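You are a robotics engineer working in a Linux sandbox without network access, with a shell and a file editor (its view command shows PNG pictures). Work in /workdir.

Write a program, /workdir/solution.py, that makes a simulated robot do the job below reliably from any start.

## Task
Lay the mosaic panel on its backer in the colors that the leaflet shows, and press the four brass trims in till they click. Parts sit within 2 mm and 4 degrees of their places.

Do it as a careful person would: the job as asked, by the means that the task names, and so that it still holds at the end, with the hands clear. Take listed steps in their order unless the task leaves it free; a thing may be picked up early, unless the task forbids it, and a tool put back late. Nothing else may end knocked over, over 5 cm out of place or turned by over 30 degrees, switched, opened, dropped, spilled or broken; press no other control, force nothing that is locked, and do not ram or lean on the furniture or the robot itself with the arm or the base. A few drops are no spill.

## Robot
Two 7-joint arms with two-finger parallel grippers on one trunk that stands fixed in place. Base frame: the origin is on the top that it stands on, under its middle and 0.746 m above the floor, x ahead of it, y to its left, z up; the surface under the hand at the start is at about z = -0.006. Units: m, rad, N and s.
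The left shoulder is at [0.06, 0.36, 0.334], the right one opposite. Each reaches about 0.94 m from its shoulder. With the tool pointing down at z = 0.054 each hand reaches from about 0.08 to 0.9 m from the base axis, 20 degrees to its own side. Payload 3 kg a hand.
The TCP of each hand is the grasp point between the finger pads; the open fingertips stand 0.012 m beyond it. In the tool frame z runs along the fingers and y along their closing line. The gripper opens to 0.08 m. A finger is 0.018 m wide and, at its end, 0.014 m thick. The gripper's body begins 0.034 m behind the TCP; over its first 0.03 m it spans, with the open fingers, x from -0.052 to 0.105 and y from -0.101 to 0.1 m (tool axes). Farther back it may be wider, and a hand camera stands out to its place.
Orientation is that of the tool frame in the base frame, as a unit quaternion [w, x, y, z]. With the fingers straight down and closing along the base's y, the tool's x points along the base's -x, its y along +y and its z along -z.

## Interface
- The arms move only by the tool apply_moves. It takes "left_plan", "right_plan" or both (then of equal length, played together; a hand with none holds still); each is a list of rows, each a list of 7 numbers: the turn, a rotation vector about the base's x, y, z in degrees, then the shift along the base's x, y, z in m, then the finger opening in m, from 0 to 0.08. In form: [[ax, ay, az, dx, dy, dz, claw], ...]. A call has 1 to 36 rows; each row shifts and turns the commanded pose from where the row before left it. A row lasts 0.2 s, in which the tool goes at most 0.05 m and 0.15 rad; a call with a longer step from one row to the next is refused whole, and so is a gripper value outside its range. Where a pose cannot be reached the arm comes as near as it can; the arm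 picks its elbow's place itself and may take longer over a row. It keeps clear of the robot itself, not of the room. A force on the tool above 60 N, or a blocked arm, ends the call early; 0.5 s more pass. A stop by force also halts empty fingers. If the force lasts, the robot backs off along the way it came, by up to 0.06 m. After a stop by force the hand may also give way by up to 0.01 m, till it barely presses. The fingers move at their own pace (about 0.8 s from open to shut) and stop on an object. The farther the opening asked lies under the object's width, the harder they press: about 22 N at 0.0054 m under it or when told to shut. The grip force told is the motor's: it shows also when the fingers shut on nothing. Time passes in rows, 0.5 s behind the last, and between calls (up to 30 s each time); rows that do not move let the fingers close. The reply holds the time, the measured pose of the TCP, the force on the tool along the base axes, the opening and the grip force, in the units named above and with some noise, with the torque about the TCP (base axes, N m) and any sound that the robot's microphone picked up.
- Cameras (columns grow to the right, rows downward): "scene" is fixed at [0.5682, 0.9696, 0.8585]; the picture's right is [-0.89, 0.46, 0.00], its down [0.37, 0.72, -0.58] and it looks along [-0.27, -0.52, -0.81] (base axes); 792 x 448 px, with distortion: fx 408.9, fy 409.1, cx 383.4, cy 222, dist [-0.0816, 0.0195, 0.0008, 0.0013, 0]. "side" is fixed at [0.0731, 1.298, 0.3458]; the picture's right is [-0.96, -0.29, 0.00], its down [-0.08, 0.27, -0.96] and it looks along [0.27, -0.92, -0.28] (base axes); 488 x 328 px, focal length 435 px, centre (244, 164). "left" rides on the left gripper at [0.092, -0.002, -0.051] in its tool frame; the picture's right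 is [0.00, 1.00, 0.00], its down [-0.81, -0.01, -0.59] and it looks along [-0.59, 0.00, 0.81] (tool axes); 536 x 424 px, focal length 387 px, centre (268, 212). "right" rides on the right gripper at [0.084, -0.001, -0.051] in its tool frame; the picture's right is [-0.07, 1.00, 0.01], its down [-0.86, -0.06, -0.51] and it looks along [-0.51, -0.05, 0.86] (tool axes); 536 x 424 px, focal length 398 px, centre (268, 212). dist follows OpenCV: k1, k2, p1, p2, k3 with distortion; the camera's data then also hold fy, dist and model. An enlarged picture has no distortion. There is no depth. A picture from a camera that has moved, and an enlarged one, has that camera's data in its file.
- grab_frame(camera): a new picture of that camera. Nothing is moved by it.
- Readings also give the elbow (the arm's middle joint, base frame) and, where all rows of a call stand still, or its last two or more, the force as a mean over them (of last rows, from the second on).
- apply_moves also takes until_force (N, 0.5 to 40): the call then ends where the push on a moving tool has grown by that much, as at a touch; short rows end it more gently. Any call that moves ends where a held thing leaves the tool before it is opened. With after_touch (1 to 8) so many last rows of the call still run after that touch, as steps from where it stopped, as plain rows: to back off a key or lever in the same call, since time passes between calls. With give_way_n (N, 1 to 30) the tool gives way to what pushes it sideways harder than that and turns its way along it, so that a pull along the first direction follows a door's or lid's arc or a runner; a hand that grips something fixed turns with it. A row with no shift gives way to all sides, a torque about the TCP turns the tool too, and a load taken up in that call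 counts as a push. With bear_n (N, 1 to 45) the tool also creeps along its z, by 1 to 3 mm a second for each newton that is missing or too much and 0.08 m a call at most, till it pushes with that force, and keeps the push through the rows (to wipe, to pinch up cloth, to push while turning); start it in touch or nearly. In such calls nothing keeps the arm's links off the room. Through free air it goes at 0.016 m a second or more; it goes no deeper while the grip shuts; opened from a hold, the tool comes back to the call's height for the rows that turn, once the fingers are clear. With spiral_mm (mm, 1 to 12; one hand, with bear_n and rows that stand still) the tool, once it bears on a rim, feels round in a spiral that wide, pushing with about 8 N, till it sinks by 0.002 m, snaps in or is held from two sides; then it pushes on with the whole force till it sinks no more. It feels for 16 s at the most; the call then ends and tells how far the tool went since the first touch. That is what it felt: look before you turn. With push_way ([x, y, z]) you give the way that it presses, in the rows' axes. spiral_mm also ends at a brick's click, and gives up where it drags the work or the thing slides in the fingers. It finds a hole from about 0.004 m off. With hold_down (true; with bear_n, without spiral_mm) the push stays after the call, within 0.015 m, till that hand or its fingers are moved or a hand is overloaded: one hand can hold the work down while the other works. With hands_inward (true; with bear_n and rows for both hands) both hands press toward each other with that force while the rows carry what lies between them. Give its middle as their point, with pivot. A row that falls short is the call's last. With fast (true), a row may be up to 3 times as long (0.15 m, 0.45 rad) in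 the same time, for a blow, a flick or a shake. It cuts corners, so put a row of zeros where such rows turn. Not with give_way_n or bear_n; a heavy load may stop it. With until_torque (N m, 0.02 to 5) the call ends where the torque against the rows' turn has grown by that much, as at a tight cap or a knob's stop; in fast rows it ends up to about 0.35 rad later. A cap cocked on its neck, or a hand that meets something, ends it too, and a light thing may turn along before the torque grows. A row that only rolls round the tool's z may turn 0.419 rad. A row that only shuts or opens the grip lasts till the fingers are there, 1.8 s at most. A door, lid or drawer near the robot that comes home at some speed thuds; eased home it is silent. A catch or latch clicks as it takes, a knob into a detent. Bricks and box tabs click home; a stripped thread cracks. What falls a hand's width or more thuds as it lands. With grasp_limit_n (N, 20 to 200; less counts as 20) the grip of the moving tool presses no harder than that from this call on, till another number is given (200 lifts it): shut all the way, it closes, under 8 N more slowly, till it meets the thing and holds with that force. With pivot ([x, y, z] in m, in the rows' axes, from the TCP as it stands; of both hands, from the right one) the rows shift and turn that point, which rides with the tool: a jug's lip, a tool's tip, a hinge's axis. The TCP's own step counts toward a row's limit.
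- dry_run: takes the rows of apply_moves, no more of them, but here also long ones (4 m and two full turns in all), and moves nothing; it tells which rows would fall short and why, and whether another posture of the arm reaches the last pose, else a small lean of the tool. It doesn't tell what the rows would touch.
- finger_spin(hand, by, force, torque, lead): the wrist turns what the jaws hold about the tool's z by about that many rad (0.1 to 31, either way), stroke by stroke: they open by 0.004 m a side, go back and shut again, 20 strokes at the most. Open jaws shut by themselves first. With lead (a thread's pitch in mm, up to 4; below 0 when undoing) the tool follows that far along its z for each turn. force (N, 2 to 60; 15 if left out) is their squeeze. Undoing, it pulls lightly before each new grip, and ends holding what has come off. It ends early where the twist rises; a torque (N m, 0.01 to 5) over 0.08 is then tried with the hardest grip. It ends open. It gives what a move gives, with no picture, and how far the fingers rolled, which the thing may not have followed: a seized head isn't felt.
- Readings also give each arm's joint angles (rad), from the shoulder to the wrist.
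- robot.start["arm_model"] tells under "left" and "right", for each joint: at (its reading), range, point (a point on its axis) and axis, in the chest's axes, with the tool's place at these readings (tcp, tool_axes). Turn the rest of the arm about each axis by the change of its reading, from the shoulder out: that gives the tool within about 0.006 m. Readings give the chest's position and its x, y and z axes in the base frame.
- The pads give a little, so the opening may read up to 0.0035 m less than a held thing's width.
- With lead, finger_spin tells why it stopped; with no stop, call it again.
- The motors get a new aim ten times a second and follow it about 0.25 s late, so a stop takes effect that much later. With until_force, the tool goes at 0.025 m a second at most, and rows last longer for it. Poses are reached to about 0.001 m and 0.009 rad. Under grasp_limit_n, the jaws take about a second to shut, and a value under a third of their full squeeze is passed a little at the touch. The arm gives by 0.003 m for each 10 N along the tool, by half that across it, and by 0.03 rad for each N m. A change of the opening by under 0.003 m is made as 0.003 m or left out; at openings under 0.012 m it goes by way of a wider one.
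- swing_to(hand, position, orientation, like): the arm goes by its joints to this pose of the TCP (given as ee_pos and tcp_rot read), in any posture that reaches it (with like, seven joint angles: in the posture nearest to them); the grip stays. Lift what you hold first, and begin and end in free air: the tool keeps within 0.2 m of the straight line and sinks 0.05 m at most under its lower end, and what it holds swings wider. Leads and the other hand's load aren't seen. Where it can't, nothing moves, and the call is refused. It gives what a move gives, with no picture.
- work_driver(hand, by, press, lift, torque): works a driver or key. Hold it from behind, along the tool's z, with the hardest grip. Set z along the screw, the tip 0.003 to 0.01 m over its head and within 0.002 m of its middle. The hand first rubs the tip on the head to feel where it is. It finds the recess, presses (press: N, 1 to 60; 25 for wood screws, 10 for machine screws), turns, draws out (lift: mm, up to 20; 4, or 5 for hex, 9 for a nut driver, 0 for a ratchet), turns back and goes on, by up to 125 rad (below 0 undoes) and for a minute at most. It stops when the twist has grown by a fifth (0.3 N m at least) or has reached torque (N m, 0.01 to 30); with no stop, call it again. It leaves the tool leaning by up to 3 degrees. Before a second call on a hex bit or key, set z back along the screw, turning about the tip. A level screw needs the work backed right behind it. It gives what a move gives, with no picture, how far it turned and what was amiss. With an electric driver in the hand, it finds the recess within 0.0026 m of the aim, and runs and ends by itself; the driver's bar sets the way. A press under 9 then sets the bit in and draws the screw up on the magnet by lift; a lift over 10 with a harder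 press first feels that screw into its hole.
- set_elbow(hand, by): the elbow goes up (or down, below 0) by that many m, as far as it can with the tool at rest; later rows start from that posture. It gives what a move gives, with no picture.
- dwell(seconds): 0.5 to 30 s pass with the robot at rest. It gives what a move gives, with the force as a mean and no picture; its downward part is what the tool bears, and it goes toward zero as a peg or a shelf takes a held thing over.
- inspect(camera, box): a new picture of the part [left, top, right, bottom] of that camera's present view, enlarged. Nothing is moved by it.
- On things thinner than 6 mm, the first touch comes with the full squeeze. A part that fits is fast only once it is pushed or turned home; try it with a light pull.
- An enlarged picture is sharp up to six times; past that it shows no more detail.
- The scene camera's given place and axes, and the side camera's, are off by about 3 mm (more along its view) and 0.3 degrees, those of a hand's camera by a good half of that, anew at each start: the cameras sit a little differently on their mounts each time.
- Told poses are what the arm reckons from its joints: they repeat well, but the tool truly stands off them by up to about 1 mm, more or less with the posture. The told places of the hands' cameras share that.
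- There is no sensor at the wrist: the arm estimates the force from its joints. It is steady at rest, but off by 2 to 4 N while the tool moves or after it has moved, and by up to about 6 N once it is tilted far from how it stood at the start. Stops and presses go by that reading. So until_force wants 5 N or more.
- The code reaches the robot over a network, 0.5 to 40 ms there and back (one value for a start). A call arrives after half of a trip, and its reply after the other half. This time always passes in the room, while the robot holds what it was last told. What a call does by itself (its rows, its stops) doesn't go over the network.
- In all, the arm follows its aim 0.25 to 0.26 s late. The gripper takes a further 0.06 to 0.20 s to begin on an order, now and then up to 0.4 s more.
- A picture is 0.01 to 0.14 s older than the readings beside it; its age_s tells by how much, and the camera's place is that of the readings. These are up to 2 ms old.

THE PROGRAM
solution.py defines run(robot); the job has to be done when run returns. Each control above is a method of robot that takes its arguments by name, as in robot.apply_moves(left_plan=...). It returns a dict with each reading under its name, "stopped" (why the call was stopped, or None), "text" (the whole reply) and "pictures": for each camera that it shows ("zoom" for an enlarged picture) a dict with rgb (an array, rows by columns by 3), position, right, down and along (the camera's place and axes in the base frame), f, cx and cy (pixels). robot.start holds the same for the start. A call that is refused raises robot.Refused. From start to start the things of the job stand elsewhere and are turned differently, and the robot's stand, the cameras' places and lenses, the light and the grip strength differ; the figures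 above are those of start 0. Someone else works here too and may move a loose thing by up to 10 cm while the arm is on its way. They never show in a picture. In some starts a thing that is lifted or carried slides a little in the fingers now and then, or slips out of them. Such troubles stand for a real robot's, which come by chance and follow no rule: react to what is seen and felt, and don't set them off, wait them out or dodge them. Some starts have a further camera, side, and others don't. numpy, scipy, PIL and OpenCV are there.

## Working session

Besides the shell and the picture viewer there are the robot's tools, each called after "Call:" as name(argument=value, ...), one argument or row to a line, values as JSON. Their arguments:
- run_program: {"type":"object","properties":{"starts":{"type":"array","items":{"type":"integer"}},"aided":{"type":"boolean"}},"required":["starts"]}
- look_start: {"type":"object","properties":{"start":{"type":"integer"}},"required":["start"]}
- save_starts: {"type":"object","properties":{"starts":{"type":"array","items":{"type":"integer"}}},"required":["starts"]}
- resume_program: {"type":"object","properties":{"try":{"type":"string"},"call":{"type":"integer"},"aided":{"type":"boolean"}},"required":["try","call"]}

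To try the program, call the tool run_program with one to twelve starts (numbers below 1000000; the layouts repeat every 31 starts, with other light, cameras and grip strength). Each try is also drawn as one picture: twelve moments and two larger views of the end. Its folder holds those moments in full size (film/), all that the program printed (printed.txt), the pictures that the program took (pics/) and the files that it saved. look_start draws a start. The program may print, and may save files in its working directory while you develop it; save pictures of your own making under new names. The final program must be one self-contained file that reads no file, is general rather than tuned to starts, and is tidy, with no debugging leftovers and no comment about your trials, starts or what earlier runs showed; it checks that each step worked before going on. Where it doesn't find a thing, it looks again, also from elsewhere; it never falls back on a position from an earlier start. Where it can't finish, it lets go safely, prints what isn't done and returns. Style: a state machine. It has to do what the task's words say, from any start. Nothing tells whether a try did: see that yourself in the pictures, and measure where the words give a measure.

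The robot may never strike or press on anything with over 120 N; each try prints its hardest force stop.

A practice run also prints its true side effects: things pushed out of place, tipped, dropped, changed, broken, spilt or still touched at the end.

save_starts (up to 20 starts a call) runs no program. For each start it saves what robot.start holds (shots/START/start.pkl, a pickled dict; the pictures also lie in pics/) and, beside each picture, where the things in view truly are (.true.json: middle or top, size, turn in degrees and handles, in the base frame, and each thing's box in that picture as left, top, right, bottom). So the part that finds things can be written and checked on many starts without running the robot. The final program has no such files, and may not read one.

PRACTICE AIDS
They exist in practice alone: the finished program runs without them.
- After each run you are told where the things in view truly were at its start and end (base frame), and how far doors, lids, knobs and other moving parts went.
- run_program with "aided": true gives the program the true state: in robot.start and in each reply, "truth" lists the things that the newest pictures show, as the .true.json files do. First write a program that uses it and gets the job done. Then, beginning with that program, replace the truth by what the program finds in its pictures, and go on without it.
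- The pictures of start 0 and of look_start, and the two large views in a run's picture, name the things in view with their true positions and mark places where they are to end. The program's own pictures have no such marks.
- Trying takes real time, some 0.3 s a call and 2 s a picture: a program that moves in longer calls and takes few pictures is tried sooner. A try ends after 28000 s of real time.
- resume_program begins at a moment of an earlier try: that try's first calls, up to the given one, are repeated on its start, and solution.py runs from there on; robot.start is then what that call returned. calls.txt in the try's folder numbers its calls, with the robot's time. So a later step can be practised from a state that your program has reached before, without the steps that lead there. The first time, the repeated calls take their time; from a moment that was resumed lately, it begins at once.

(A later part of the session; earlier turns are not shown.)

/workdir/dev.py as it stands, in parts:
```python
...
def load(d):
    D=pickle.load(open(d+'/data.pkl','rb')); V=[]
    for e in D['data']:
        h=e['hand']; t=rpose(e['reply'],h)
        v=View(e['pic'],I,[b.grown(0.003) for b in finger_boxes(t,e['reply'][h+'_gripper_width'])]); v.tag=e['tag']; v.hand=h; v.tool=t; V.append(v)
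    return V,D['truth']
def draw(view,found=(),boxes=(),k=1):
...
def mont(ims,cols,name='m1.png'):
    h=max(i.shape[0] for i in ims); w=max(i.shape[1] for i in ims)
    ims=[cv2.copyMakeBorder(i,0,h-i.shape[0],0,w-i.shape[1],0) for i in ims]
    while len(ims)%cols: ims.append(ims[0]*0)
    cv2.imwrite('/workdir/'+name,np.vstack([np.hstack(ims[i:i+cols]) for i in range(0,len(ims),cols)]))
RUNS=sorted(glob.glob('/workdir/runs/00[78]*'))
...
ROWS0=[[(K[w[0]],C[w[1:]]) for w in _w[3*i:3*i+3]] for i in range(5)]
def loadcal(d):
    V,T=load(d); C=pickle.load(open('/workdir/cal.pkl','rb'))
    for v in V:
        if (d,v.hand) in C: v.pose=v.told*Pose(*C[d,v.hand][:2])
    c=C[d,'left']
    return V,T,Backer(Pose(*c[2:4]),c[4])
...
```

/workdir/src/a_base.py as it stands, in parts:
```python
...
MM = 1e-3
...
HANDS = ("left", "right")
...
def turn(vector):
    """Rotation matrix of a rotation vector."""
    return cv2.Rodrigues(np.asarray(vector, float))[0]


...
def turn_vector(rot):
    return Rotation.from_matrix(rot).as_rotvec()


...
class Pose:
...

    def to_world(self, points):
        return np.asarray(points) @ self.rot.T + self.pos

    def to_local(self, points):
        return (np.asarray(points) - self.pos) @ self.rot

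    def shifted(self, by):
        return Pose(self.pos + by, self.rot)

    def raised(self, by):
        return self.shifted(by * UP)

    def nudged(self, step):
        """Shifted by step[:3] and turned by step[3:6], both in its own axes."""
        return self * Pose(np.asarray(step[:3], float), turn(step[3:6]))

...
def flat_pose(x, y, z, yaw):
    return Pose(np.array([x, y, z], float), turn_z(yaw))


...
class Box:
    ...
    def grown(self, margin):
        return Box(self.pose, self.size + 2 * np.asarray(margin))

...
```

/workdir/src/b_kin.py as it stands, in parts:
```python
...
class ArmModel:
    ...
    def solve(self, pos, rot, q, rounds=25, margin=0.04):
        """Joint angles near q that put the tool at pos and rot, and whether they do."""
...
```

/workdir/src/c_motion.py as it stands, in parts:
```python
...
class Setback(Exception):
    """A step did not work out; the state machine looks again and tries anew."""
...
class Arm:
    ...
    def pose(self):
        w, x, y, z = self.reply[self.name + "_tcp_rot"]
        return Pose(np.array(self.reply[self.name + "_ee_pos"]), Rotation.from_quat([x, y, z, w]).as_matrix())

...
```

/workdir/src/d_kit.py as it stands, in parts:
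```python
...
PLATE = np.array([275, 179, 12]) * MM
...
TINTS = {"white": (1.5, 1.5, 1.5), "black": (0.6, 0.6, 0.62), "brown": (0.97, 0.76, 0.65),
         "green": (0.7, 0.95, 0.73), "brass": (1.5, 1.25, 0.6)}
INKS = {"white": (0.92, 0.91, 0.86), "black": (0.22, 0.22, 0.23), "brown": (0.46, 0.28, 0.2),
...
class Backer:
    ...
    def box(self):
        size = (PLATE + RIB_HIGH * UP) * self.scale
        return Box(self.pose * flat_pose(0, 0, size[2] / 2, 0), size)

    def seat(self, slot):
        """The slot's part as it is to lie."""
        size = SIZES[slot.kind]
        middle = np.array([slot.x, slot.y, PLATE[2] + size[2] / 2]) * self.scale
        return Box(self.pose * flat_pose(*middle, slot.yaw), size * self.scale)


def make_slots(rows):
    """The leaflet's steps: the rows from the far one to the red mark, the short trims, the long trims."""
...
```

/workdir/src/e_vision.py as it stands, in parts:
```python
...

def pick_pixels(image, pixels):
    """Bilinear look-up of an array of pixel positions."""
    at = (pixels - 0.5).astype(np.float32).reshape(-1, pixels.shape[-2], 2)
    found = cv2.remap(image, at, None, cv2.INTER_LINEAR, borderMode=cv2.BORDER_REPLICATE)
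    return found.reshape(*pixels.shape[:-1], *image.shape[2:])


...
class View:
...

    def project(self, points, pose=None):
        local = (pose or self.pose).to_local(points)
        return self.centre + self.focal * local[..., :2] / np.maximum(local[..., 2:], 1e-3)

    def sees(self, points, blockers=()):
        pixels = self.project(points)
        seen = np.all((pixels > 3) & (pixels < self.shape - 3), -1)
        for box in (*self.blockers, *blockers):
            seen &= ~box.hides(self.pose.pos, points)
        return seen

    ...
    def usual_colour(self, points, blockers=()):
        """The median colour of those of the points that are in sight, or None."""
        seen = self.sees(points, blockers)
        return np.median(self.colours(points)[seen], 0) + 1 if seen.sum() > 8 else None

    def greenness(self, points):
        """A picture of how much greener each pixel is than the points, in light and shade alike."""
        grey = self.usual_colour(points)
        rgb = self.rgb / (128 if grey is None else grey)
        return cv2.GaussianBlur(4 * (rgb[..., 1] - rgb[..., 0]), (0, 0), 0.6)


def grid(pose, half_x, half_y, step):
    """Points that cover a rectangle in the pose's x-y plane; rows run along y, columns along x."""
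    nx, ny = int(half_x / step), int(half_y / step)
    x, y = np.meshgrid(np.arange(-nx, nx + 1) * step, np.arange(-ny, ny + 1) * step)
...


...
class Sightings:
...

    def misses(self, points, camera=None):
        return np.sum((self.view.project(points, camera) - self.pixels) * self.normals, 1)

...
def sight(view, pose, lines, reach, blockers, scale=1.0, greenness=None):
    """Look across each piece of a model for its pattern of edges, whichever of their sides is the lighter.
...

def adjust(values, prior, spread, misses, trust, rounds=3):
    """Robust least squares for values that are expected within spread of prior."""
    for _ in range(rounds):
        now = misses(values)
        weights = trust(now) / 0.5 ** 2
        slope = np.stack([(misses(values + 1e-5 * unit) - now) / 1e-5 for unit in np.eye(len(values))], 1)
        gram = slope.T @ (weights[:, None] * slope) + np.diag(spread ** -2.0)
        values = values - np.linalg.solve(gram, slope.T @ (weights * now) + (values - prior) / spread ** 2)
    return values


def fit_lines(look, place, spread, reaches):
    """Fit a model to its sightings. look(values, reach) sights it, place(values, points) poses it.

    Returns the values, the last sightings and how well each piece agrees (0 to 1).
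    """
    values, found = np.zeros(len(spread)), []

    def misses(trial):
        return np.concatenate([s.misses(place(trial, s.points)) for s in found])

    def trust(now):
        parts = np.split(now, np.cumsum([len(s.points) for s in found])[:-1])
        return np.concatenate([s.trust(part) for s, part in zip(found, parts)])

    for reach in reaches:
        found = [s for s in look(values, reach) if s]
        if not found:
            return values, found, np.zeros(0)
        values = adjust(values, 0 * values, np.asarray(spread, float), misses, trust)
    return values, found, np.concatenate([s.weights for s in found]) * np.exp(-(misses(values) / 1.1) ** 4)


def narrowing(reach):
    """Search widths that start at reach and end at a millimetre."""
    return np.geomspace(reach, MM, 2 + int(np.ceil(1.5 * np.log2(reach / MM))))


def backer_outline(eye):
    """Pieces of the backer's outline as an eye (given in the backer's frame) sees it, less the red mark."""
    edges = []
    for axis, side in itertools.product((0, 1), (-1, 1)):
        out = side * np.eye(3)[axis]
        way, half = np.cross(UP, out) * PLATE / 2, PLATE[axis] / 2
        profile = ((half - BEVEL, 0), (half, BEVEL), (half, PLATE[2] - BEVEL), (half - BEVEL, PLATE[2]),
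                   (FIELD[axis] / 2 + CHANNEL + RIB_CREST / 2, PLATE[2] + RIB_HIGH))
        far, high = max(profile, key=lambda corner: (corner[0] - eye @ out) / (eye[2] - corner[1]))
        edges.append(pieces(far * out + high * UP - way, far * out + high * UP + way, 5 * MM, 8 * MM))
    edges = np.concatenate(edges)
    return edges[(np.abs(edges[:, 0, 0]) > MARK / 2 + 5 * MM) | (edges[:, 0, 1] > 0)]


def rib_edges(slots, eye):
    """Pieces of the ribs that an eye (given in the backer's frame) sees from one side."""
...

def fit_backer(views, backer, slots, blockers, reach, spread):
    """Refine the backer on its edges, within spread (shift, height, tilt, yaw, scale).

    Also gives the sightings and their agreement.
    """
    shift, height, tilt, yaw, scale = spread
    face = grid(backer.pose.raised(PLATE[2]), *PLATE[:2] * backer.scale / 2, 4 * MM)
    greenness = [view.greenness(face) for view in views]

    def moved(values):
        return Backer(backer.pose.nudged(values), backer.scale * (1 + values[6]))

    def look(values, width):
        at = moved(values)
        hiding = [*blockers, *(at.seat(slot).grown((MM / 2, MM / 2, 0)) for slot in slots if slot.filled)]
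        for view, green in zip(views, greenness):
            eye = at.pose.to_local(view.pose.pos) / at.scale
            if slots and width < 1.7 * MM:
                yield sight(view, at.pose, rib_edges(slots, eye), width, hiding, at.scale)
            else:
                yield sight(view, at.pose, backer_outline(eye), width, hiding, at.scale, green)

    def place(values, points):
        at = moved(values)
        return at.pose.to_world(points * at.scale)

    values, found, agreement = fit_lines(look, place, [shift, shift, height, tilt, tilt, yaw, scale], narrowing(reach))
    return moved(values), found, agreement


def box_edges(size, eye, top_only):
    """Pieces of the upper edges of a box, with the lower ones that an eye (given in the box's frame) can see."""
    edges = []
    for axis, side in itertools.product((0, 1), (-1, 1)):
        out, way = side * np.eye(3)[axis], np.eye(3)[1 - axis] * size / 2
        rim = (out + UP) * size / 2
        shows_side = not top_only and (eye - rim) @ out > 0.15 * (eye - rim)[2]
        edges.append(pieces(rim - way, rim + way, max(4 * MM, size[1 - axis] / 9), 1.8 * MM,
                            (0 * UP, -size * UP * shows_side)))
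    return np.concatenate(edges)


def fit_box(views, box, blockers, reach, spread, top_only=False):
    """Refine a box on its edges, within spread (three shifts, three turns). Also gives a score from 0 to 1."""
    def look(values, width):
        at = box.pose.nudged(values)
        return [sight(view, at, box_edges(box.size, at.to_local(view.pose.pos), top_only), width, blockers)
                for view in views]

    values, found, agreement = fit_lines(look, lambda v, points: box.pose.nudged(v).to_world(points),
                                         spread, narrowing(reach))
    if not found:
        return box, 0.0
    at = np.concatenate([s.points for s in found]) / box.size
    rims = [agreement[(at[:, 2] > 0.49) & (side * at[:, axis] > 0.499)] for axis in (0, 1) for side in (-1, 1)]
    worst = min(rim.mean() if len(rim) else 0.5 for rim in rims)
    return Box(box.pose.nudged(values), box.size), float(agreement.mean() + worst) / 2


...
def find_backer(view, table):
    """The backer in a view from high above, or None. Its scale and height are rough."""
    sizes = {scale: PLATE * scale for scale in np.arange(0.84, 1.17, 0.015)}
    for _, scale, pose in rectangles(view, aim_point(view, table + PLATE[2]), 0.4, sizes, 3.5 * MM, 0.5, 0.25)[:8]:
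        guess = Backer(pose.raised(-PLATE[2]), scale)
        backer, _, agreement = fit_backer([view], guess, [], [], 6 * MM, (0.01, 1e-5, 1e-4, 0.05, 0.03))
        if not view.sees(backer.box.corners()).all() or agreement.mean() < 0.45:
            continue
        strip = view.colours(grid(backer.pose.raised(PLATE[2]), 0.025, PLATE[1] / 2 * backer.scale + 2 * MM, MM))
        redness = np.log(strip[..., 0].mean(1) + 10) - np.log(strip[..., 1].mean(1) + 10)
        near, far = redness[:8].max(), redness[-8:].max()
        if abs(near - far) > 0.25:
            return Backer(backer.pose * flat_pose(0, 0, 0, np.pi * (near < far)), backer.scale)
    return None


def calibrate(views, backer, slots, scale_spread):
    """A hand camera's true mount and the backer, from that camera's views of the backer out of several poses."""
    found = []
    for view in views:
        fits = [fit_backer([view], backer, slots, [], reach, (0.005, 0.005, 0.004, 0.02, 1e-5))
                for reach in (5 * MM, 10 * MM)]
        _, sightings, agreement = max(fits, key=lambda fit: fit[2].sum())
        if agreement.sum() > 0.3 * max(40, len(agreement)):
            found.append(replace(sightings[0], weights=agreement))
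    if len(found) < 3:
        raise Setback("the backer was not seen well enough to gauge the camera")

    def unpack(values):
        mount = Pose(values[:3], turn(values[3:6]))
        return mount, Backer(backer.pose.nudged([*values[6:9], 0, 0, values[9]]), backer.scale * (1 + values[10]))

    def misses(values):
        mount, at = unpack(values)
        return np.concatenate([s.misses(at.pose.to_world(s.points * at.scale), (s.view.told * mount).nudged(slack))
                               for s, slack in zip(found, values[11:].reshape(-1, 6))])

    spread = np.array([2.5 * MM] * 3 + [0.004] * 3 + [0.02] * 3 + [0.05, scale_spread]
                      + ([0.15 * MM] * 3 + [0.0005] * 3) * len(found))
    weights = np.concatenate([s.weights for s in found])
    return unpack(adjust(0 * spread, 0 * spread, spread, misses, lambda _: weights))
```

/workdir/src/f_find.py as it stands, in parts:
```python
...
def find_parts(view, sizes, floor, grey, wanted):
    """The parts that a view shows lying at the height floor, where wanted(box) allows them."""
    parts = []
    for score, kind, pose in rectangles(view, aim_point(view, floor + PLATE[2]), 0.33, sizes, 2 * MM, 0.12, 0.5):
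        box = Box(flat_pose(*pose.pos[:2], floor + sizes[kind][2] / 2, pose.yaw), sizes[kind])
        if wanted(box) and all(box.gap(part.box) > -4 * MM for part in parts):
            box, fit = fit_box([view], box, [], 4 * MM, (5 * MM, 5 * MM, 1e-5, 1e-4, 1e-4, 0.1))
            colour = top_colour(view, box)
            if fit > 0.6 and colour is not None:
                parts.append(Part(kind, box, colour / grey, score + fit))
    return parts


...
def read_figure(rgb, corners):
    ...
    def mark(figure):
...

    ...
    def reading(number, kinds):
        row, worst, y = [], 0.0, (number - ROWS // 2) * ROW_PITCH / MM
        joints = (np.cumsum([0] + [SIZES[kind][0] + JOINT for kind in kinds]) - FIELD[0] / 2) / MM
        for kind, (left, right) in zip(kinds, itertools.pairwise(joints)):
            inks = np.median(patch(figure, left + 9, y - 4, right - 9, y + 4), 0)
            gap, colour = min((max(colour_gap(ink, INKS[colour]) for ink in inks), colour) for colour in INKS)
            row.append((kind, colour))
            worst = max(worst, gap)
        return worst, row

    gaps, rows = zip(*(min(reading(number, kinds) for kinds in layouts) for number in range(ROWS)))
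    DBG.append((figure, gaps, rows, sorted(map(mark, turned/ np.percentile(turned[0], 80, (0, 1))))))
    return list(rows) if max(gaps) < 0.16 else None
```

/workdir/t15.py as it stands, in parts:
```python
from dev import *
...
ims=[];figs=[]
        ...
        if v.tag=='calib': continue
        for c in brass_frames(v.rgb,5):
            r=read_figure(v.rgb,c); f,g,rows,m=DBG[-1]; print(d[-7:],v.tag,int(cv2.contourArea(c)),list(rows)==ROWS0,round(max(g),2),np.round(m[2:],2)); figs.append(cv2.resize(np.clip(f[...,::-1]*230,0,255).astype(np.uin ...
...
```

```bash
cd /workdir && sed -i 's/brass_frames(v.rgb,5)/brass_frames(v.rgb)/' t15.py && python t15.py; sed -i 's/"brass": (1.5, 1.25, 0.6)/"brass": (1.35, 1.1, 0.48)/' src/d_kit.py; python - <<'E'
p='/workdir/src/e_vision.py'; s=open(p).read()
s=s.replace('''def calibrate(views, backer, slots, scale_spread):
    """A hand camera's true mount and the backer, from that camera's views of the backer out of several poses."""''','''def calibrate(views, backer, height_spread, scale_spread):
    """A hand camera's true mount and the backer, from that camera's views of the backer out of several poses."""''')
s=s.replace("fit_backer([view], backer, slots, [], reach, (0.005","fit_backer([view], backer, [], [], reach, (0.005")
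s=s.replace("[0.02] * 3 + [0.05, scale_spread]","[0.02, 0.02, height_spread, 0.05, scale_spread]")
open(p,'w').write(s)
E
cat > t1.py <<'E'
from dev import *
out={}
for d in RUNS:
    V,T=load(d)
    print(d[-8:],T[0]['centre'],T[0]['foot_top_z'],T[0]['yaw'],round(T[0]['size'][0]/.275,4))
    b=[b for b in (find_backer(v,0.0) for v in V if v.tag=='survey') if b][0]
    b=Backer(b.pose.raised(T[0]['foot_top_z'][0]+0.0003),b.scale)
    for h in HANDS:
        C_=[v for v in V if v.tag=='calib' and v.hand==h]
        if len(C_)<3: continue
        m,b2=calibrate(C_,b,0.0005,0.03)
        print('  ',h,len(C_),m.pos*1000,turn_vector(m.rot)*1000,b2.pose.pos,round(np.degrees(b2.pose.yaw),2),round(b2.scale,4))
        for v in C_: v.pose=v.told*m
        m,b2=calibrate(C_,Backer(b2.pose.raised(b.pose.pos[2]-b2.pose.pos[2]),b2.scale),0.0005,0.03)
        print('  ',h,len(C_),m.pos*1000,turn_vector(m.rot)*1000,b2.pose.pos,round(np.degrees(b2.pose.yaw),2),round(b2.scale,4))
        out[d,h]=(m.pos,m.rot,b2.pose.pos,b2.pose.rot,b2.scale)
pickle.dump(out,open('cal.pkl','wb'))
E
python t1.py; python t16.py | grep -v trim
```

```text
_start7 survey 2715 True 0.1 [-0.    0.13]
_start7 survey 4901 True 0.09 [0.   0.03]
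_start7 leaf 3517 True 0.08 [0.01 0.1 ]
_start7 leaf 4555 True 0.08 [0.   0.03]
_start0 survey 4792 True 0.06 [0.   0.18]
_start0 survey 5136 True 0.07 [-0.    0.06]
_start0 leaf 4274 False 0.22 [0. 0.]
_start0 leaf 5726 True 0.06 [-0.    0.14]
start10 survey 3652 True 0.07 [0.01 0.12]
start10 survey 3921 True 0.09 [0.   0.12]
start10 survey 4592 True 0.08 [-0.    0.04]
start10 leaf 4642 True 0.07 [0.   0.14]
start10 leaf 6179 True 0.08 [-0.    0.04]
_start2 survey 3473 True 0.06 [0.   0.13]
_start2 survey 3919 True 0.08 [-0.    0.03]
_start2 leaf 3020 True 0.08 [0.   0.01]
_start2 leaf 4499 True 0.05 [-0.    0.16]
_start4 survey 3896 True 0.06 [0.   0.17]
_start4 survey 2923 True 0.1 [0.  0.1]
_start4 survey 4754 True 0.11 [0.   0.02]
_start4 survey 3477 True 0.11 [0.01 0.01]
_start4 leaf 3768 True 0.06 [0.   0.13]
_start4 leaf 4524 True 0.08 [-0.    0.02]
_start9 survey 3355 True 0.07 [0.   0.14]
_start9 survey 4237 True 0.06 [0.03 0.11]
_start9 survey 6645 True 0.07 [0.02 0.09]
_start9 leaf 5532 True 0.06 [0.04 0.18]
_start9 leaf 6582 True 0.06 [0.02 0.1 ]
7_start7 [0.37, -0.079, 0.006] [-0.003, 0.014] -89.0 1.0618
   left 5 [2.2202 2.1458 0.0432] [-1.9973  1.8462 -0.7598] [ 0.3698 -0.0782 -0.003 ] -89.02 1.0746
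   left 5 [2.2254 2.1782 0.007 ] [-1.9438  1.8703 -0.8331] [ 0.3698 -0.0782 -0.0029] -89.02 1.0748
   right 5 [-0.5939  1.0103 -2.7274] [ 1.1047 -0.6607  0.6145] [ 0.3695 -0.079  -0.0025] -88.97 1.0666
   right 5 [-0.6184  1.0138 -2.9014] [ 1.1117 -0.6445  0.6853] [ 0.3695 -0.079  -0.0026] -88.98 1.0674
8_start0 [0.407, 0.365, 0.002] [-0.006, 0.009] -104.0 0.9236
   left 5 [1.429  2.3034 1.1704] [ 2.2381 -2.9086 -0.7452] [ 0.4068  0.3651 -0.0054] -104.26 0.9277
   left 5 [1.4253 2.297  1.188 ] [ 2.2598 -2.9159 -0.6626] [ 0.4068  0.3651 -0.0054] -104.26 0.9277
_start10 [0.348, -0.124, 0.006] [-0.002, 0.014] -94.0 0.9782
   left 5 [3.4125 2.9456 3.7463] [0.6548 1.3072 1.8427] [ 0.348  -0.1249 -0.0011] -93.82 0.9797
   left 5 [3.4094 2.9437 3.7694] [0.6696 1.3043 1.867 ] [ 0.348  -0.1249 -0.0011] -93.82 0.9796
   right 5 [-0.2647 -0.5252 -3.6379] [-0.4032  2.0217 -1.1047] [ 0.3475 -0.1244 -0.0016] -93.75 0.9768
   right 5 [-0.2639 -0.5516 -3.6526] [-0.4455  1.9954 -1.0337] [ 0.3475 -0.1244 -0.0016] -93.76 0.9769
8_start2 [0.361, 0.415, -0.002] [-0.01, 0.006] -90.0 0.9964
   left 4 [ 0.9528  1.4281 -2.7637] [ 2.6156  0.7342 -1.6026] [ 0.3616  0.4154 -0.0098] -89.77 1.0017
   left 4 [ 0.9856  1.3647 -2.8311] [ 2.4052  0.62   -1.6997] [ 0.3616  0.4153 -0.0098] -89.77 1.0019
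8_start4 [0.372, -0.099, 0.0] [-0.008, 0.008] -92.0 0.9636
   left 5 [0.1689 0.7196 0.2173] [0.7973 1.3394 2.52  ] [ 0.3717 -0.0982 -0.0077] -92.31 0.9637
   left 5 [0.1679 0.7175 0.189 ] [0.7669 1.3344 2.5794] [ 0.3717 -0.0982 -0.0077] -92.31 0.9638
   right 5 [-2.6265  3.852  -4.0176] [2.5257 0.9414 0.146 ] [ 0.3721 -0.0968 -0.0041] -92.37 0.9647
   right 5 [-2.6449  3.7862 -3.9482] [2.6358 1.0422 0.0312] [ 0.3721 -0.0968 -0.0043] -92.36 0.965
8_start9 [0.355, -0.058, 0.005] [-0.003, 0.013] -88.0 0.9855
   left 5 [ 1.936   1.3014 -0.9896] [ 0.1527 -0.4102 -1.2676] [ 0.3548 -0.0576 -0.0029] -87.67 0.9858
   left 5 [ 1.9305  1.3287 -1.0275] [ 0.1925 -0.3749 -1.308 ] [ 0.3548 -0.0576 -0.0029] -87.67 0.9859
   right 5 [ 0.3082 -2.3469 -1.2394] [-0.1241  0.0373  0.8137] [ 0.3546 -0.0579 -0.0025] -87.72 0.9807
   right 5 [ 0.1913 -2.3709 -1.8391] [-0.1791  0.2457  0.6501] [ 0.3547 -0.0579 -0.0027] -87.71 0.9835
_start7 26 15 4.3s
   BAD short green tile short tile green 0.002322733439961448 1.7084842423131474
   BAD short black tile short tile black 0.0009092214428462583 1.4875143223035205
   false []
_start0 38 18 4.9s
   BAD short black tile short tile black 0.0013696962308106138 1.5311535571309849
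   false []
start10 35 19 4.0s
   BAD medium black tile medium tile black 0.00130611745456409 1.416573830591769
   false []
_start2 44 19 4.2s
   BAD long green tile long tile green 0.0014098597125421668 1.4666494290854128
   false []
_start4 35 18 3.7s
   BAD short brown tile short tile brown 0.002688991330089528 1.8102460684877966
   false []
_start9 45 19 4.6s
   BAD medium white tile medium tile white 0.0023191169103249348 1.9577457821980606
   BAD short black tile short tile black 0.0023096600345983214 1.739431983685113
   BAD medium green tile medium tile green 0.0015338278209685483 1.5782098444051436
   false []
```

```bash
cd /workdir && cat > t17.py <<'E'
from dev import *
ims=[]
for d,h in ((RUNS[0],'left'),(RUNS[4],'right')):
    V,T,b=loadcal(d)
    for v in V:
        if v.tag=='calib' and v.hand==h:
            b3,f,ag=fit_backer([v],b,[],[],8*MM,(0.005,0.005,0.004,0.02,1e-5)); print(h,round(ag.mean(),2),len(ag),((b3.pose.pos-b.pose.pos)*1000).round(1),v.focal); ims.append(draw(v,f))
mont(ims,4)
E
python t17.py
```

```text
left 0.76 104 [-0.4  2.2  0.5] 319.6
left 0.74 31 [-0.1 -0.  -0.3] 319.6
left 0.73 152 [ 1.2 -0.6  0. ] 319.6
left 0.78 59 [-0.6 -1.1  0.3] 319.6
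left 0.74 111 [-0.4 -0.1  0.3] 319.6
right 0.87 96 [ 0.1 -0.3  3.6] 358.1
right 0.64 43 [0.8 4.6 3.4] 358.1
right 0.84 152 [0.9 0.1 3.9] 358.1
right 0.89 57 [-0.1  0.7  4.2] 358.1
right 0.84 98 [-0.3  1.3  4.4] 358.1
```

View /workdir/m1.png

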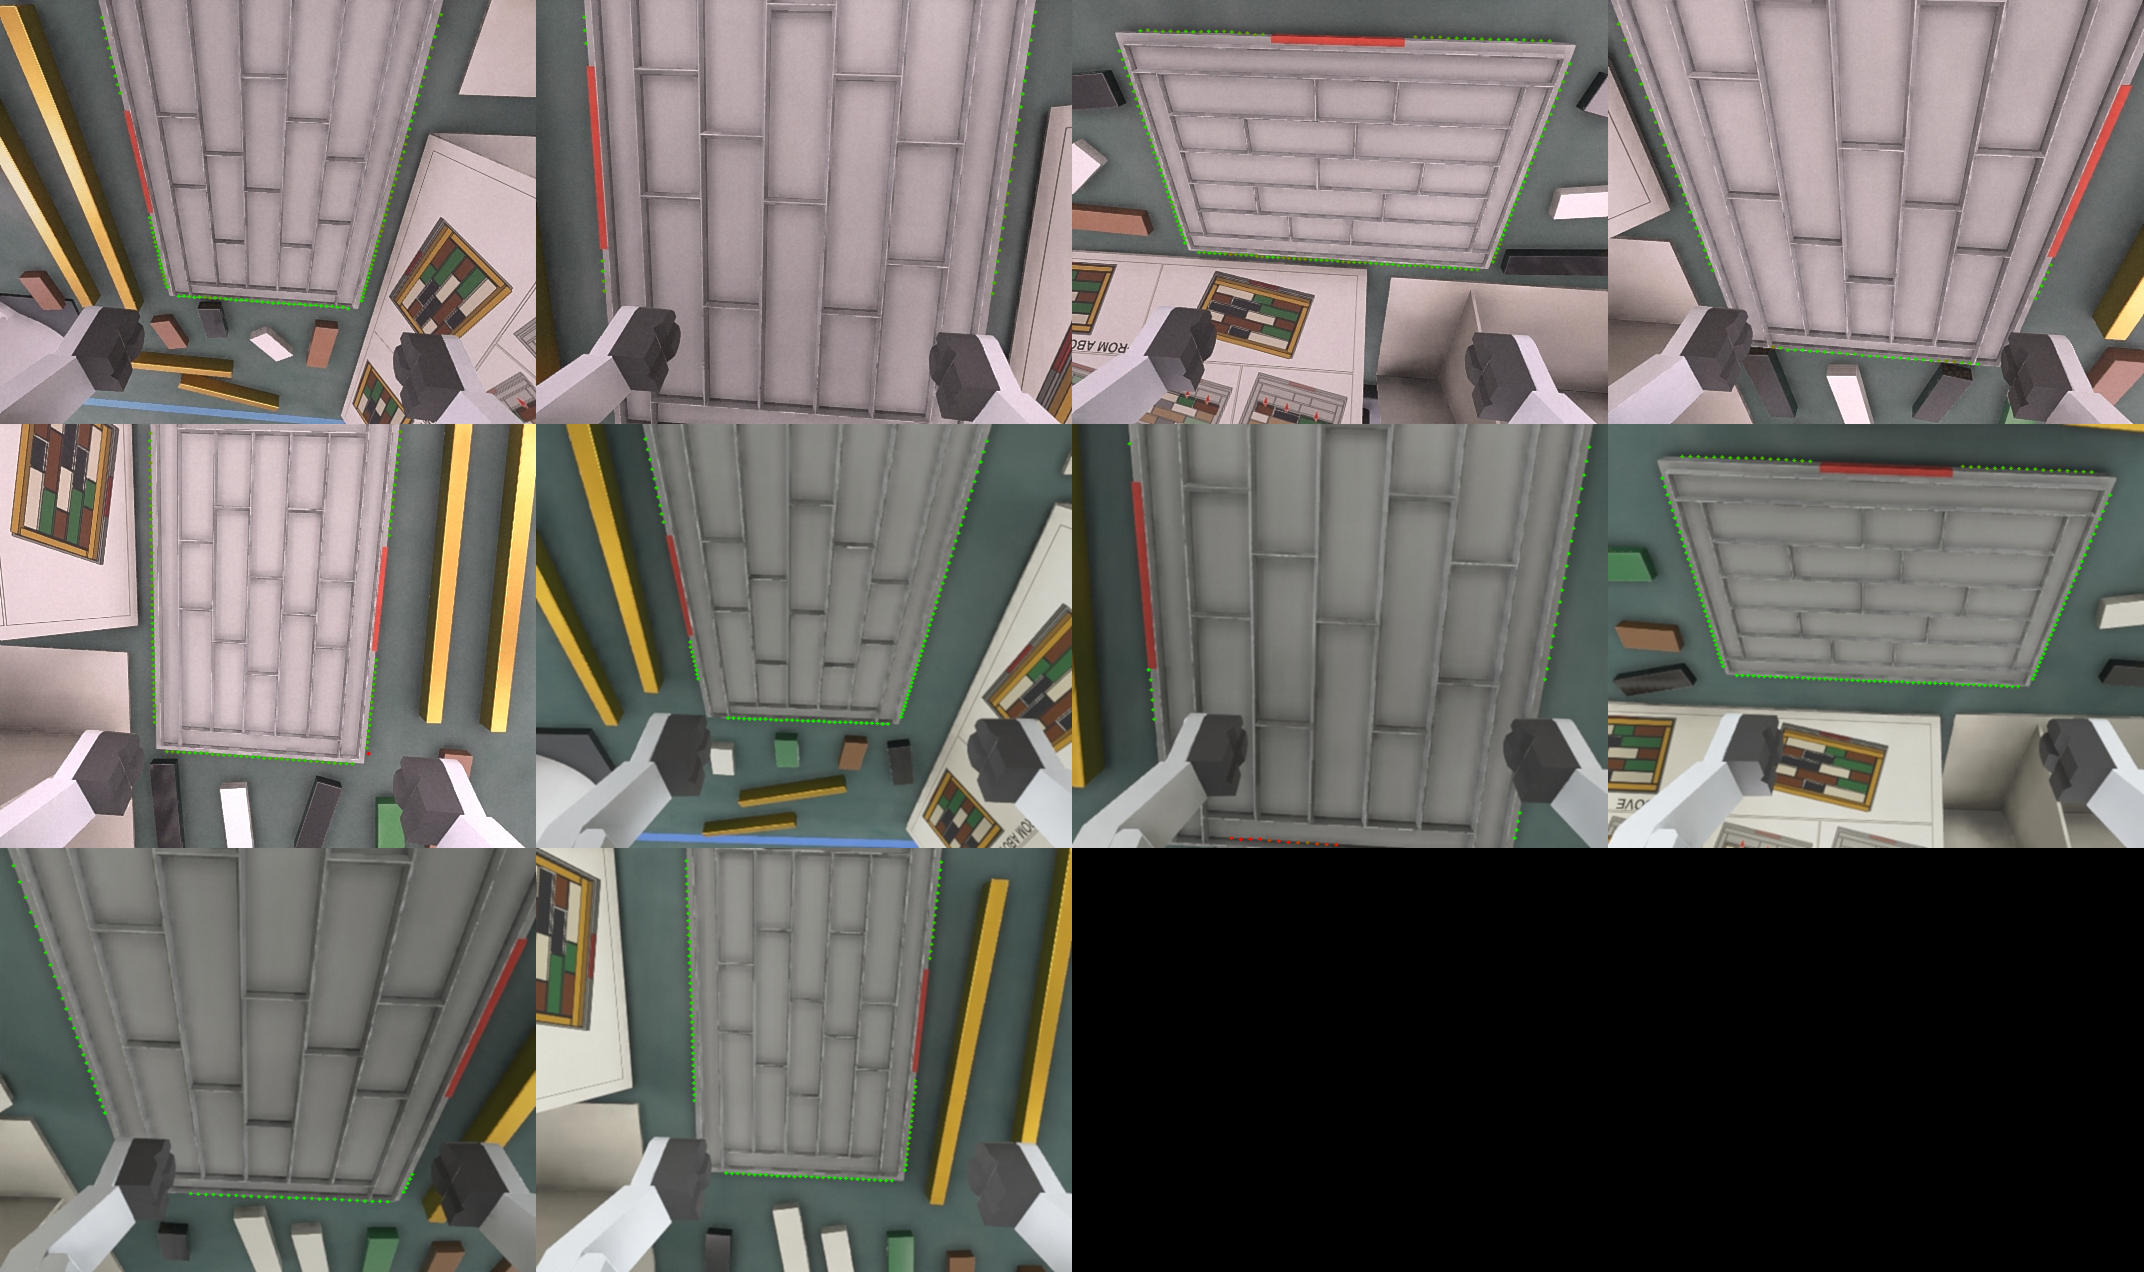

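```bash
cd /workdir && cat > t18.py <<'E'
from dev import *
EX={'7':1.0626,'0':.924,'10':.978,'2':.996,'4':.9627,'9':.984}; SL=make_slots(ROWS0)
def cal(views,backer,hs,ss,mode,offs):
    face=grid(backer.pose.raised(PLATE[2]), *PLATE[:2] * backer.scale / 2, 4 * MM)
    G=[v.greenness(face) for v in views]
    def unpack(values):
        mount = Pose(values[:3], turn(values[3:6]))
        return mount, Backer(backer.pose.nudged([*values[6:9], 0, 0, values[9]]), backer.scale * (1 + values[10]))
    spread = np.array([2.5 * MM] * 3 + [0.004] * 3 + [0.02, 0.02, hs, 0.05, ss]+[offs]
                      + ([0.15 * MM] * 3 + [0.0005] * 3) * len(views))
    values=0*spread
    def cams(values):
        m=unpack(values)[0]; return {v:(v.told*m).nudged(s) for v,s in zip(views,values[12:].reshape(-1,6))}
    for reach in (12,9,6,4,2.5,1.5,1.2,1):
        at=unpack(values)[1]; found=[]
        for (v,p),g in zip(cams(values).items(),G):
            v.pose=p; eye=at.pose.to_local(p.pos)/at.scale; o=backer_outline(eye)
            if reach>2 or 'g' in mode: found.append((sight(v,at.pose,o,reach*MM,[],at.scale,g),1))
            if reach<2 and 'l' in mode: found.append((sight(v,at.pose,o[o[:,0,2]>0.005],reach*MM,[],at.scale),1))
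            if reach<2 and 'L' in mode: found.append((sight(v,at.pose,o[o[:,0,2]>0.005],reach*MM,[],at.scale,-cv2.GaussianBlur(v.rgb.mean(2),(0,0),.6)/60),1))
            if reach<2 and 'r' in mode: found.append((sight(v,at.pose,rib_edges(SL,eye),reach*MM,[],at.scale),0))
        found=[f for f in found if f[0]]
        def misses(values):
            at=unpack(values)[1]; c=cams(values)
            return np.concatenate([s.misses(at.pose.to_world((s.points+k*values[11]*np.sign(s.points)*(np.abs(s.points)>[.13,.082,1]))*at.scale),c[s.view]) for s,k in found])
        def trust(now):
            parts=np.split(now,np.cumsum([len(s.points) for s,_ in found])[:-1]); return np.concatenate([s.trust(p) for (s,_),p in zip(found,parts)])
        values=adjust(values,0*spread,spread,misses,trust,2)
    return *unpack(values),values[11]
data=[]
for d in RUNS:
    V,T=load(d); b=[b for b in (find_backer(v,0.0) for v in V if v.tag=='survey') if b][0]
    for h in HANDS:
        C_=[v for v in V if v.tag=='calib' and v.hand==h]
        if len(C_)>=3: data.append((C_,b,T[0],EX[d.split('start')[1]]))
for hs in (0.02,0.0005):
  for mode,offs in (('g',1e-6),('l',1e-6),('L',1e-6),('r',1e-6),('gr',1e-6),('Lr',1e-6),('gr',5e-4),('Lr',3e-4)):
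    o=[]
    for C_,b,t,s in data:
        m,b2,off=cal(C_,Backer(b.pose.raised((t['foot_top_z'][0]+0.0003)*(hs<0.01)),b.scale),hs,0.03,mode,offs); o.append([(b2.scale/s-1)*100,(b2.pose.pos[2]-t['foot_top_z'][0])*1000,off*1000])
    o=np.array(o); print(hs,mode,offs,o[:,0].round(1),o[:,1].round(1),o.mean(0).round(2),o.std(0).round(2))
E
python t18.py
```

```text
0.02 g 1e-06 [ 1.5  0.5  0.4  0.2 -0.1  0.6  0.1  0.1  0.2 -0.1] [ 1.   0.7  1.   1.8  0.5 -0.1  0.2  1.8 -0.3  0.3] [0.33 0.7  0.  ] [0.45 0.68 0.  ]
0.02 l 1e-06 [-0.   0.3  0.3  0.1 -0.2 -0.1 -0.  -0.2  0.  -0.1] [ 1.3  1.4  0.9  2.   0.6 -0.8  0.5  2.5 -0.2  0.4] [ 0.02  0.86 -0.  ] [0.16 0.94 0.  ]
0.02 L 1e-06 [-0.   0.1  0.2  0.  -0.3 -0.1 -0.  -0.2  0.  -0.1] [ 1.3  1.1  0.9  1.9  0.6  1.9  0.5  2.6 -0.2  0.3] [-0.04  1.11 -0.  ] [0.15 0.81 0.  ]
0.02 r 1e-06 [-0.4 -1.1 -0.3 -0.6 -0.9 -0.8 -0.4 -1.6 -0.5 -0.3] [-0.2 -0.1  0.3  1.2  0.9 -0.5 -0.1  2.3 -0.4 -0.3] [-0.68  0.31  0.  ] [0.39 0.85 0.  ]
0.02 gr 1e-06 [ 1.2 -0.3  0.1  0.1 -0.5 -0.1 -0.3 -0.4 -0.2 -0.3] [-0.4  0.3  0.1  0.8  0.4 -0.7 -0.3  1.8 -0.6 -0.5] [-0.07  0.1   0.  ] [0.47 0.72 0.  ]
0.02 Lr 1e-06 [-0.4 -0.6  0.  -0.1 -0.6 -0.4 -0.3 -0.6 -0.3 -0.4] [-0.7  0.4  0.2  1.   0.5 -0.5 -0.2  2.  -0.7 -0.2] [-0.36  0.18  0.  ] [0.19 0.82 0.  ]
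0.02 gr 0.0005 [-0.2 -0.2 -0.  -0.4 -0.7 -0.4 -0.3 -0.4 -0.2 -0.3] [-1.5 -0.   0.2  1.1  0.4 -0.4 -0.3  1.9 -0.7 -0.5] [-0.32  0.02  0.4 ] [0.18 0.92 0.32]
0.02 Lr 0.0003 [-0.4 -0.2 -0.1 -0.4 -0.7 -0.5 -0.4 -0.6 -0.2 -0.3] [-1.4 -0.3  0.2  1.1  0.4 -0.4 -0.3  2.1 -0.8 -0.2] [-0.38  0.04  0.23] [0.18 0.94 0.23]
0.0005 g 1e-06 [ 1.5  0.4  0.4  0.2 -0.1  0.6  0.1  0.1  0.2 -0.1] [0.5 0.4 0.5 0.8 0.4 0.2 0.3 0.7 0.1 0.3] [0.32 0.42 0.  ] [0.44 0.22 0.  ]
0.0005 l 1e-06 [-0.   0.2  0.3  0.1 -0.2 -0.1 -0.  -0.2  0.  -0.1] [ 0.6  0.6  0.5  0.9  0.4 -0.1  0.4  0.9  0.1  0.3] [ 0.01  0.47 -0.  ] [0.15 0.3  0.  ]
0.0005 L 1e-06 [-0.1  0.1  0.2  0.  -0.3 -0.1 -0.  -0.2  0.  -0.1] [0.6 0.5 0.5 0.9 0.4 0.9 0.4 1.  0.1 0.3] [-0.04  0.56 -0.  ] [0.14 0.27 0.  ]
0.0005 r 1e-06 [-0.3 -1.1 -0.3 -0.6 -0.9 -0.8 -0.4 -1.5 -0.5 -0.3] [ 0.1  0.1  0.3  0.8  0.7 -0.1  0.1  1.  -0.  -0. ] [-0.67  0.28  0.  ] [0.37 0.37 0.  ]
0.0005 gr 1e-06 [ 1.3 -0.3  0.2  0.  -0.5 -0.1 -0.3 -0.4 -0.2 -0.3] [-0.   0.3  0.2  0.5  0.4 -0.2  0.   0.9 -0.2 -0.1] [-0.07  0.18  0.  ] [0.48 0.34 0.  ]
0.0005 Lr 1e-06 [-0.4 -0.5  0.  -0.1 -0.6 -0.4 -0.3 -0.6 -0.3 -0.4] [-0.2  0.3  0.3  0.7  0.4 -0.1  0.   1.2 -0.2  0.1] [-0.36  0.25  0.  ] [0.19 0.41 0.  ]
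0.0005 gr 0.0005 [-0.2 -0.2 -0.  -0.4 -0.7 -0.4 -0.3 -0.5 -0.2 -0.3] [-0.7  0.1  0.2  0.7  0.4 -0.1  0.   1.2 -0.2 -0.2] [-0.32  0.16  0.41] [0.18 0.49 0.31]
0.0005 Lr 0.0003 [-0.4 -0.2 -0.1 -0.4 -0.7 -0.5 -0.4 -0.6 -0.3 -0.3] [-0.6 -0.   0.3  0.7  0.4 -0.   0.   1.3 -0.2  0.1] [-0.39  0.19  0.23] [0.18 0.49 0.23]
```

```bash
cd /workdir && python - <<'E'
p='/workdir/src/e_vision.py'; s=open(p).read()
a=s.index('def adjust('); b=s.index('def narrowing(')
s=s[:a]+'''def fit_lines(look, misses, spread, reach):
    """Robust least squares for values that are expected within spread of zero.

    look(values, width) sights a model, in ever narrower bands; misses(values, sightings) compares it with them.
    Returns the values, the last sightings and how well each of their pieces agrees (0 to 1).
    """
    values, stiffness, found = np.zeros(len(spread)), np.asarray(spread, float) ** -2, []
    for width in np.geomspace(reach, MM, 2 + int(np.ceil(1.5 * np.log2(reach / MM)))):
        found = [sightings for sightings in look(values, width) if sightings]
        if not found:
            return values, found, np.zeros(1)
        for _ in range(3):
            each = misses(values, found)
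            now, weights = np.concatenate(each), 4 * np.concatenate([s.trust(m) for s, m in zip(found, each)])
            slope = np.stack([np.concatenate(misses(values + 1e-5 * unit, found)) - now
                              for unit in np.eye(len(values))], 1) / 1e-5
            gram = slope.T @ (weights[:, None] * slope) + np.diag(stiffness)
            values = values - np.linalg.solve(gram, slope.T @ (weights * now) + stiffness * values)
    agreement = [s.weights * np.exp(-(m / 1.1) ** 4) for s, m in zip(found, misses(values, found))]
    return values, found, np.concatenate(agreement)


'''+s[s.index('def backer_outline('):]
s=s.replace('''def backer_outline(eye):
    """Pieces of the backer's outline as an eye (given in the backer's frame) sees it, less the red mark."""''','''def backer_outline(eye, top_only):
    """Pieces of the backer's outline as an eye (given in the backer's frame) sees it, less the red mark."""''')
s=s.replace('''        far, high = max(profile, key=lambda corner: (corner[0] - eye @ out) / (eye[2] - corner[1]))''','''        far, high = max(profile[2 * top_only:], key=lambda corner: (corner[0] - eye @ out) / (eye[2] - corner[1]))''')
a=s.index('def fit_backer('); b=s.index('def box_edges(')
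s=s[:a]+'''def sight_backer(view, backer, slots, width, blockers):
    """In a wide band, look for the backer's outline against the mat; in a narrow one, for its rim and ribs."""
    eye = backer.pose.to_local(view.pose.pos) / backer.scale
    hiding = [*blockers, *(backer.seat(slot).grown((MM / 2, MM / 2, 0)) for slot in slots if slot.filled)]
    if width > 1.7 * MM:
        searches = [(backer_outline(eye, False), view.greenness(backer.rim(), hiding))]
    else:
        searches = [(backer_outline(eye, True), None)] + [(rib_edges(slots, eye), None)] * bool(slots)
    return [sight(view, backer.pose, lines, width, hiding, backer.scale, greenness) for lines, greenness in searches]


def fit_backer(view, backer, slots, blockers, reach, spread):
    """Refine the backer on its edges, within spread (shift, height, yaw, scale). Also gives a score from 0 to 1."""
    shift, height, yaw, scale = spread

    def misses(values, found):
        return [s.misses(backer.changed(values).to_world(s.points)) for s in found]

    values, _, agreement = fit_lines(lambda v, width: sight_backer(view, backer.changed(v), slots, width, blockers),
                                     misses, [shift, shift, height, yaw, scale], reach)
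    return backer.changed(values), float(agreement.mean())


'''+s[b:]
a=s.index('def fit_box('); b=s.index('    if not found:\n        return box, 0.0')
s=s[:a]+'''def fit_box(view, box, blockers, reach, spread, top_only=False):
    """Refine a box on its edges, within spread (three shifts, three turns). Also gives a score from 0 to 1."""
    def look(values, width):
        at = box.pose.nudged(values)
        return [sight(view, at, box_edges(box.size, at.to_local(view.pose.pos), top_only), width, blockers)]

    def misses(values, found):
        return [s.misses(box.pose.nudged(values).to_world(s.points)) for s in found]

    values, found, agreement = fit_lines(look, misses, spread, reach)
'''+s[b:]
s=s.replace('''        backer, _, agreement = fit_backer([view], guess, [], [], 6 * MM, (0.01, 1e-5, 1e-4, 0.05, 0.03))
        if not view.sees(backer.box.corners()).all() or agreement.mean() < 0.45:''','''        backer, score = fit_backer(view, guess, [], [], 6 * MM, (0.01, FIXED, 0.05, 0.03))
        if not view.sees(backer.box.corners()).all() or score < 0.45:''')
a=s.index('def calibrate(')
s=s[:a]+'''def calibrate(views, backer, height_spread, scale_spread):
    """A hand camera's true mount and the backer, from that camera's views of the backer out of several poses."""
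    def mount(values):
        return Pose(values[5:8], turn(values[8:11]))

    def settle(values):
        for view, slack in zip(views, values[11:].reshape(-1, 6)):
            view.pose = (view.told * mount(values)).nudged(slack)
        return backer.changed(values)

    def look(values, width):
        at = settle(values)
        return [sightings for view in views for sightings in sight_backer(view, at, [], width, [])]

    def misses(values, found):
        at = settle(values)
        return [s.misses(at.to_world(s.points)) for s in found]

    spread = ([0.02, 0.02, height_spread, 0.05, scale_spread] + [2.5 * MM] * 3 + [0.004] * 3
              + ([0.15 * MM] * 3 + [0.0005] * 3) * len(views))
    values, _, agreement = fit_lines(look, misses, spread, 12 * MM)
    if agreement.mean() < 0.6:
        raise Setback("the backer was not seen well enough to gauge the camera")
    return mount(values), settle(values)


'''
s=s.replace('''    def greenness(self, points):
        """A picture of how much greener each pixel is than the points, in light and shade alike."""
        grey = self.usual_colour(points)''','''    def greenness(self, points, blockers):
        """A picture of how much greener each pixel is than the points, in light and shade alike."""
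        grey = self.usual_colour(points, blockers)''')
s=s.replace('''    def misses(self, points, camera=None):
        return np.sum((self.view.project(points, camera) - self.pixels) * self.normals, 1)''','''    def misses(self, points):
        return np.sum((self.view.project(points) - self.pixels) * self.normals, 1)''')
s=s.replace('''    def project(self, points, pose=None):
        local = (pose or self.pose).to_local(points)''','''    def project(self, points):
        local = self.pose.to_local(points)''')
s=s.replace('''def pick_pixels(''','''FIXED = 1e-5                      # as a spread: the fit leaves this value as it is


def pick_pixels(''')
open(p,'w').write(s)
p='/workdir/src/d_kit.py'; s=open(p).read()
s=s.replace('''    def seat(self, slot):''','''    def to_world(self, points):
        return self.pose.to_world(np.multiply(points, self.scale))

    def changed(self, by):
        """Shifted by by[:3] in its own axes, turned by by[3] and grown by the share by[4]."""
        return Backer(self.pose * flat_pose(*by[:4]), self.scale * (1 + by[4]))

    def rim(self):
        """Points on the bare grey strip round the plate."""
        corners = (PLATE - [5 * MM, 5 * MM, 0]) * [[-0.5, 0.5, 1], [0.5, 0.5, 1], [0.5, -0.5, 1], [-0.5, -0.5, 1]]
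        return self.to_world(np.linspace(corners, np.roll(corners, 1, 0), 40))

    def seat(self, slot):''')
open(p,'w').write(s)
p='/workdir/src/f_find.py'; s=open(p).read()
s=s.replace("fit_box([view], box, [], 4 * MM, (5 * MM, 5 * MM, 1e-5, 1e-4, 1e-4, 0.1))","fit_box(view, box, [], 4 * MM, (5 * MM, 5 * MM, FIXED, FIXED, FIXED, 0.1))")
s=s.replace("    DBG.append((figure, gaps, rows, sorted(map(mark, turned/ np.percentile(turned[0], 80, (0, 1))))))\n","")
s=s.replace("return list(rows) if max(gaps) < 0.16 else None","return rows if max(gaps) < 0.16 and mark(figure) > 0.02 else None").replace("        return worst, row\n","        return worst, tuple(row)\n")
open(p,'w').write(s)
E
sed -i '/for v in C_: v.pose/,+2d' t1.py; python t1.py; python t16.py | grep -v trim
```

```text
7_start7 [0.37, -0.079, 0.006] [-0.003, 0.014] -89.0 1.0618
   left 5 [ 6.7436  1.7951 -7.2551] [ 0.5346 -7.3554  5.5323] [ 0.3679 -0.0767 -0.0029] -89.51 1.0911
   right 5 [-0.6156  0.9951 -2.5286] [ 1.8976 -0.7806  0.4997] [ 0.3694 -0.0792 -0.0026] -88.97 1.0651
8_start0 [0.407, 0.365, 0.002] [-0.006, 0.009] -104.0 0.9236
   left 5 [1.6262 2.0473 1.1883] [ 2.1547 -3.3796 -1.5379] [ 0.4067  0.365  -0.0054] -104.23 0.9264
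_start10 [0.348, -0.124, 0.006] [-0.002, 0.014] -94.0 0.9782
   left 5 [3.3977 3.3416 3.8056] [1.903  0.9717 3.4954] [ 0.3479 -0.125  -0.0012] -93.91 0.9802
   right 5 [ 1.3358 -0.3248 -6.6494] [-0.552  -2.1051  1.4258] [ 0.3471 -0.1241 -0.0013] -94.0 0.9851
8_start2 [0.361, 0.415, -0.002] [-0.01, 0.006] -90.0 0.9964
   left 4 [ 1.1091  1.2659 -1.5662] [ 2.8437 -0.2285  0.7851] [ 0.3616  0.415  -0.0101] -89.92 0.9953
8_start4 [0.372, -0.099, 0.0] [-0.008, 0.008] -92.0 0.9636
   left 5 [0.2254 0.8279 0.3269] [1.3942 1.2217 2.0584] [ 0.3717 -0.0982 -0.0077] -92.29 0.9627
   right 5 [-2.9398  0.7136 -1.5238] [0.8754 1.7208 0.0963] [ 0.3718 -0.098  -0.0071] -92.33 0.9616
8_start9 [0.355, -0.058, 0.005] [-0.003, 0.013] -88.0 0.9855
   left 5 [ 1.9366  1.0627 -0.9567] [-0.9003 -0.1685 -1.7932] [ 0.3548 -0.0575 -0.0028] -87.64 0.9843
   right 5 [-0.897  -2.8441 -0.7979] [-0.3975  4.3434 -4.6474] [ 0.3543 -0.0582 -0.0029] -87.32 0.9795
_start7 22 13 4.0s
   BAD medium white tile medium tile white 0.003335856158990458 1.9504359518198826
   BAD long white tile long tile white 0.002734787657147903 1.9464088217699422
   BAD long brown tile long tile brown 0.0037425452583799853 1.8136880421769874
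   BAD short brown tile short tile brown 0.0022817615723497906 1.805599098030476
   BAD medium brown tile medium tile brown 0.0020281703146697114 1.721206995974201
   BAD short green tile short tile green 0.007223521118117068 1.6908696478433636
   BAD long green tile long tile green 0.004433914398639048 1.653265988519462
   BAD short brown tile short tile brown 0.004698990669984913 1.5892606530235698
   BAD medium brown tile medium tile brown 0.0012842427029113087 1.384678598160141
_start0 39 19 4.4s
   BAD long black tile long tile black 0.0008717622426185055 1.49474673847367
   false []
start10 35 19 3.5s
   BAD medium black tile medium tile black 0.001364157151294481 1.350003047951549
   false []
_start2 46 19 3.5s
   BAD long green tile long tile green 0.001166090047300953 1.5762211465564828
   false []
_start4 35 18 3.5s
   false []
_start9 46 19 4.3s
   BAD medium white tile medium tile white 0.0020009280307471387 1.9574149416487454
   BAD short black tile short tile black 0.0022190274055861837 1.743564833671047
   BAD medium green tile medium tile green 0.0015179413683275883 1.5945445616205012
   false []
```

```bash
cd /workdir && cat > t17.py <<'E'
from dev import *
import dev
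ims=[]; of=dev.fit_lines; last=[]
def fl(*a):
    r=of(*a); last[:]=r; return r
dev.fit_lines=fl
for d,h in ((RUNS[0],'left'),(RUNS[2],'right')):
    V,T=load(d); b=[b for b in (find_backer(v,0.0) for v in V if v.tag=='survey') if b][0]; print(b.pose.pos,b.pose.yaw,b.scale)
    b=Backer(b.pose.raised(T[0]['foot_top_z'][0]+0.0003),b.scale)
    C_=[v for v in V if v.tag=='calib' and v.hand==h]; m,b2=calibrate(C_,b,0.0005,0.03); print(last[2].mean())
    ims+=[draw(v,last[1]) for v in C_]
    ims.append(cv2.cvtColor(np.clip(128+100*C_[2].greenness(b.rim(),[]),0,255).astype(np.uint8),cv2.COLOR_GRAY2BGR))
mont(ims,4)
E
python t17.py
```

```text
[ 0.3625 -0.0786 -0.    ] -1.5539253390085814 1.030437932077202
0.7661006118803746
[ 0.3437 -0.1214  0.    ] -1.6363078482787163 0.9841847769919682
0.9095268357594073
```

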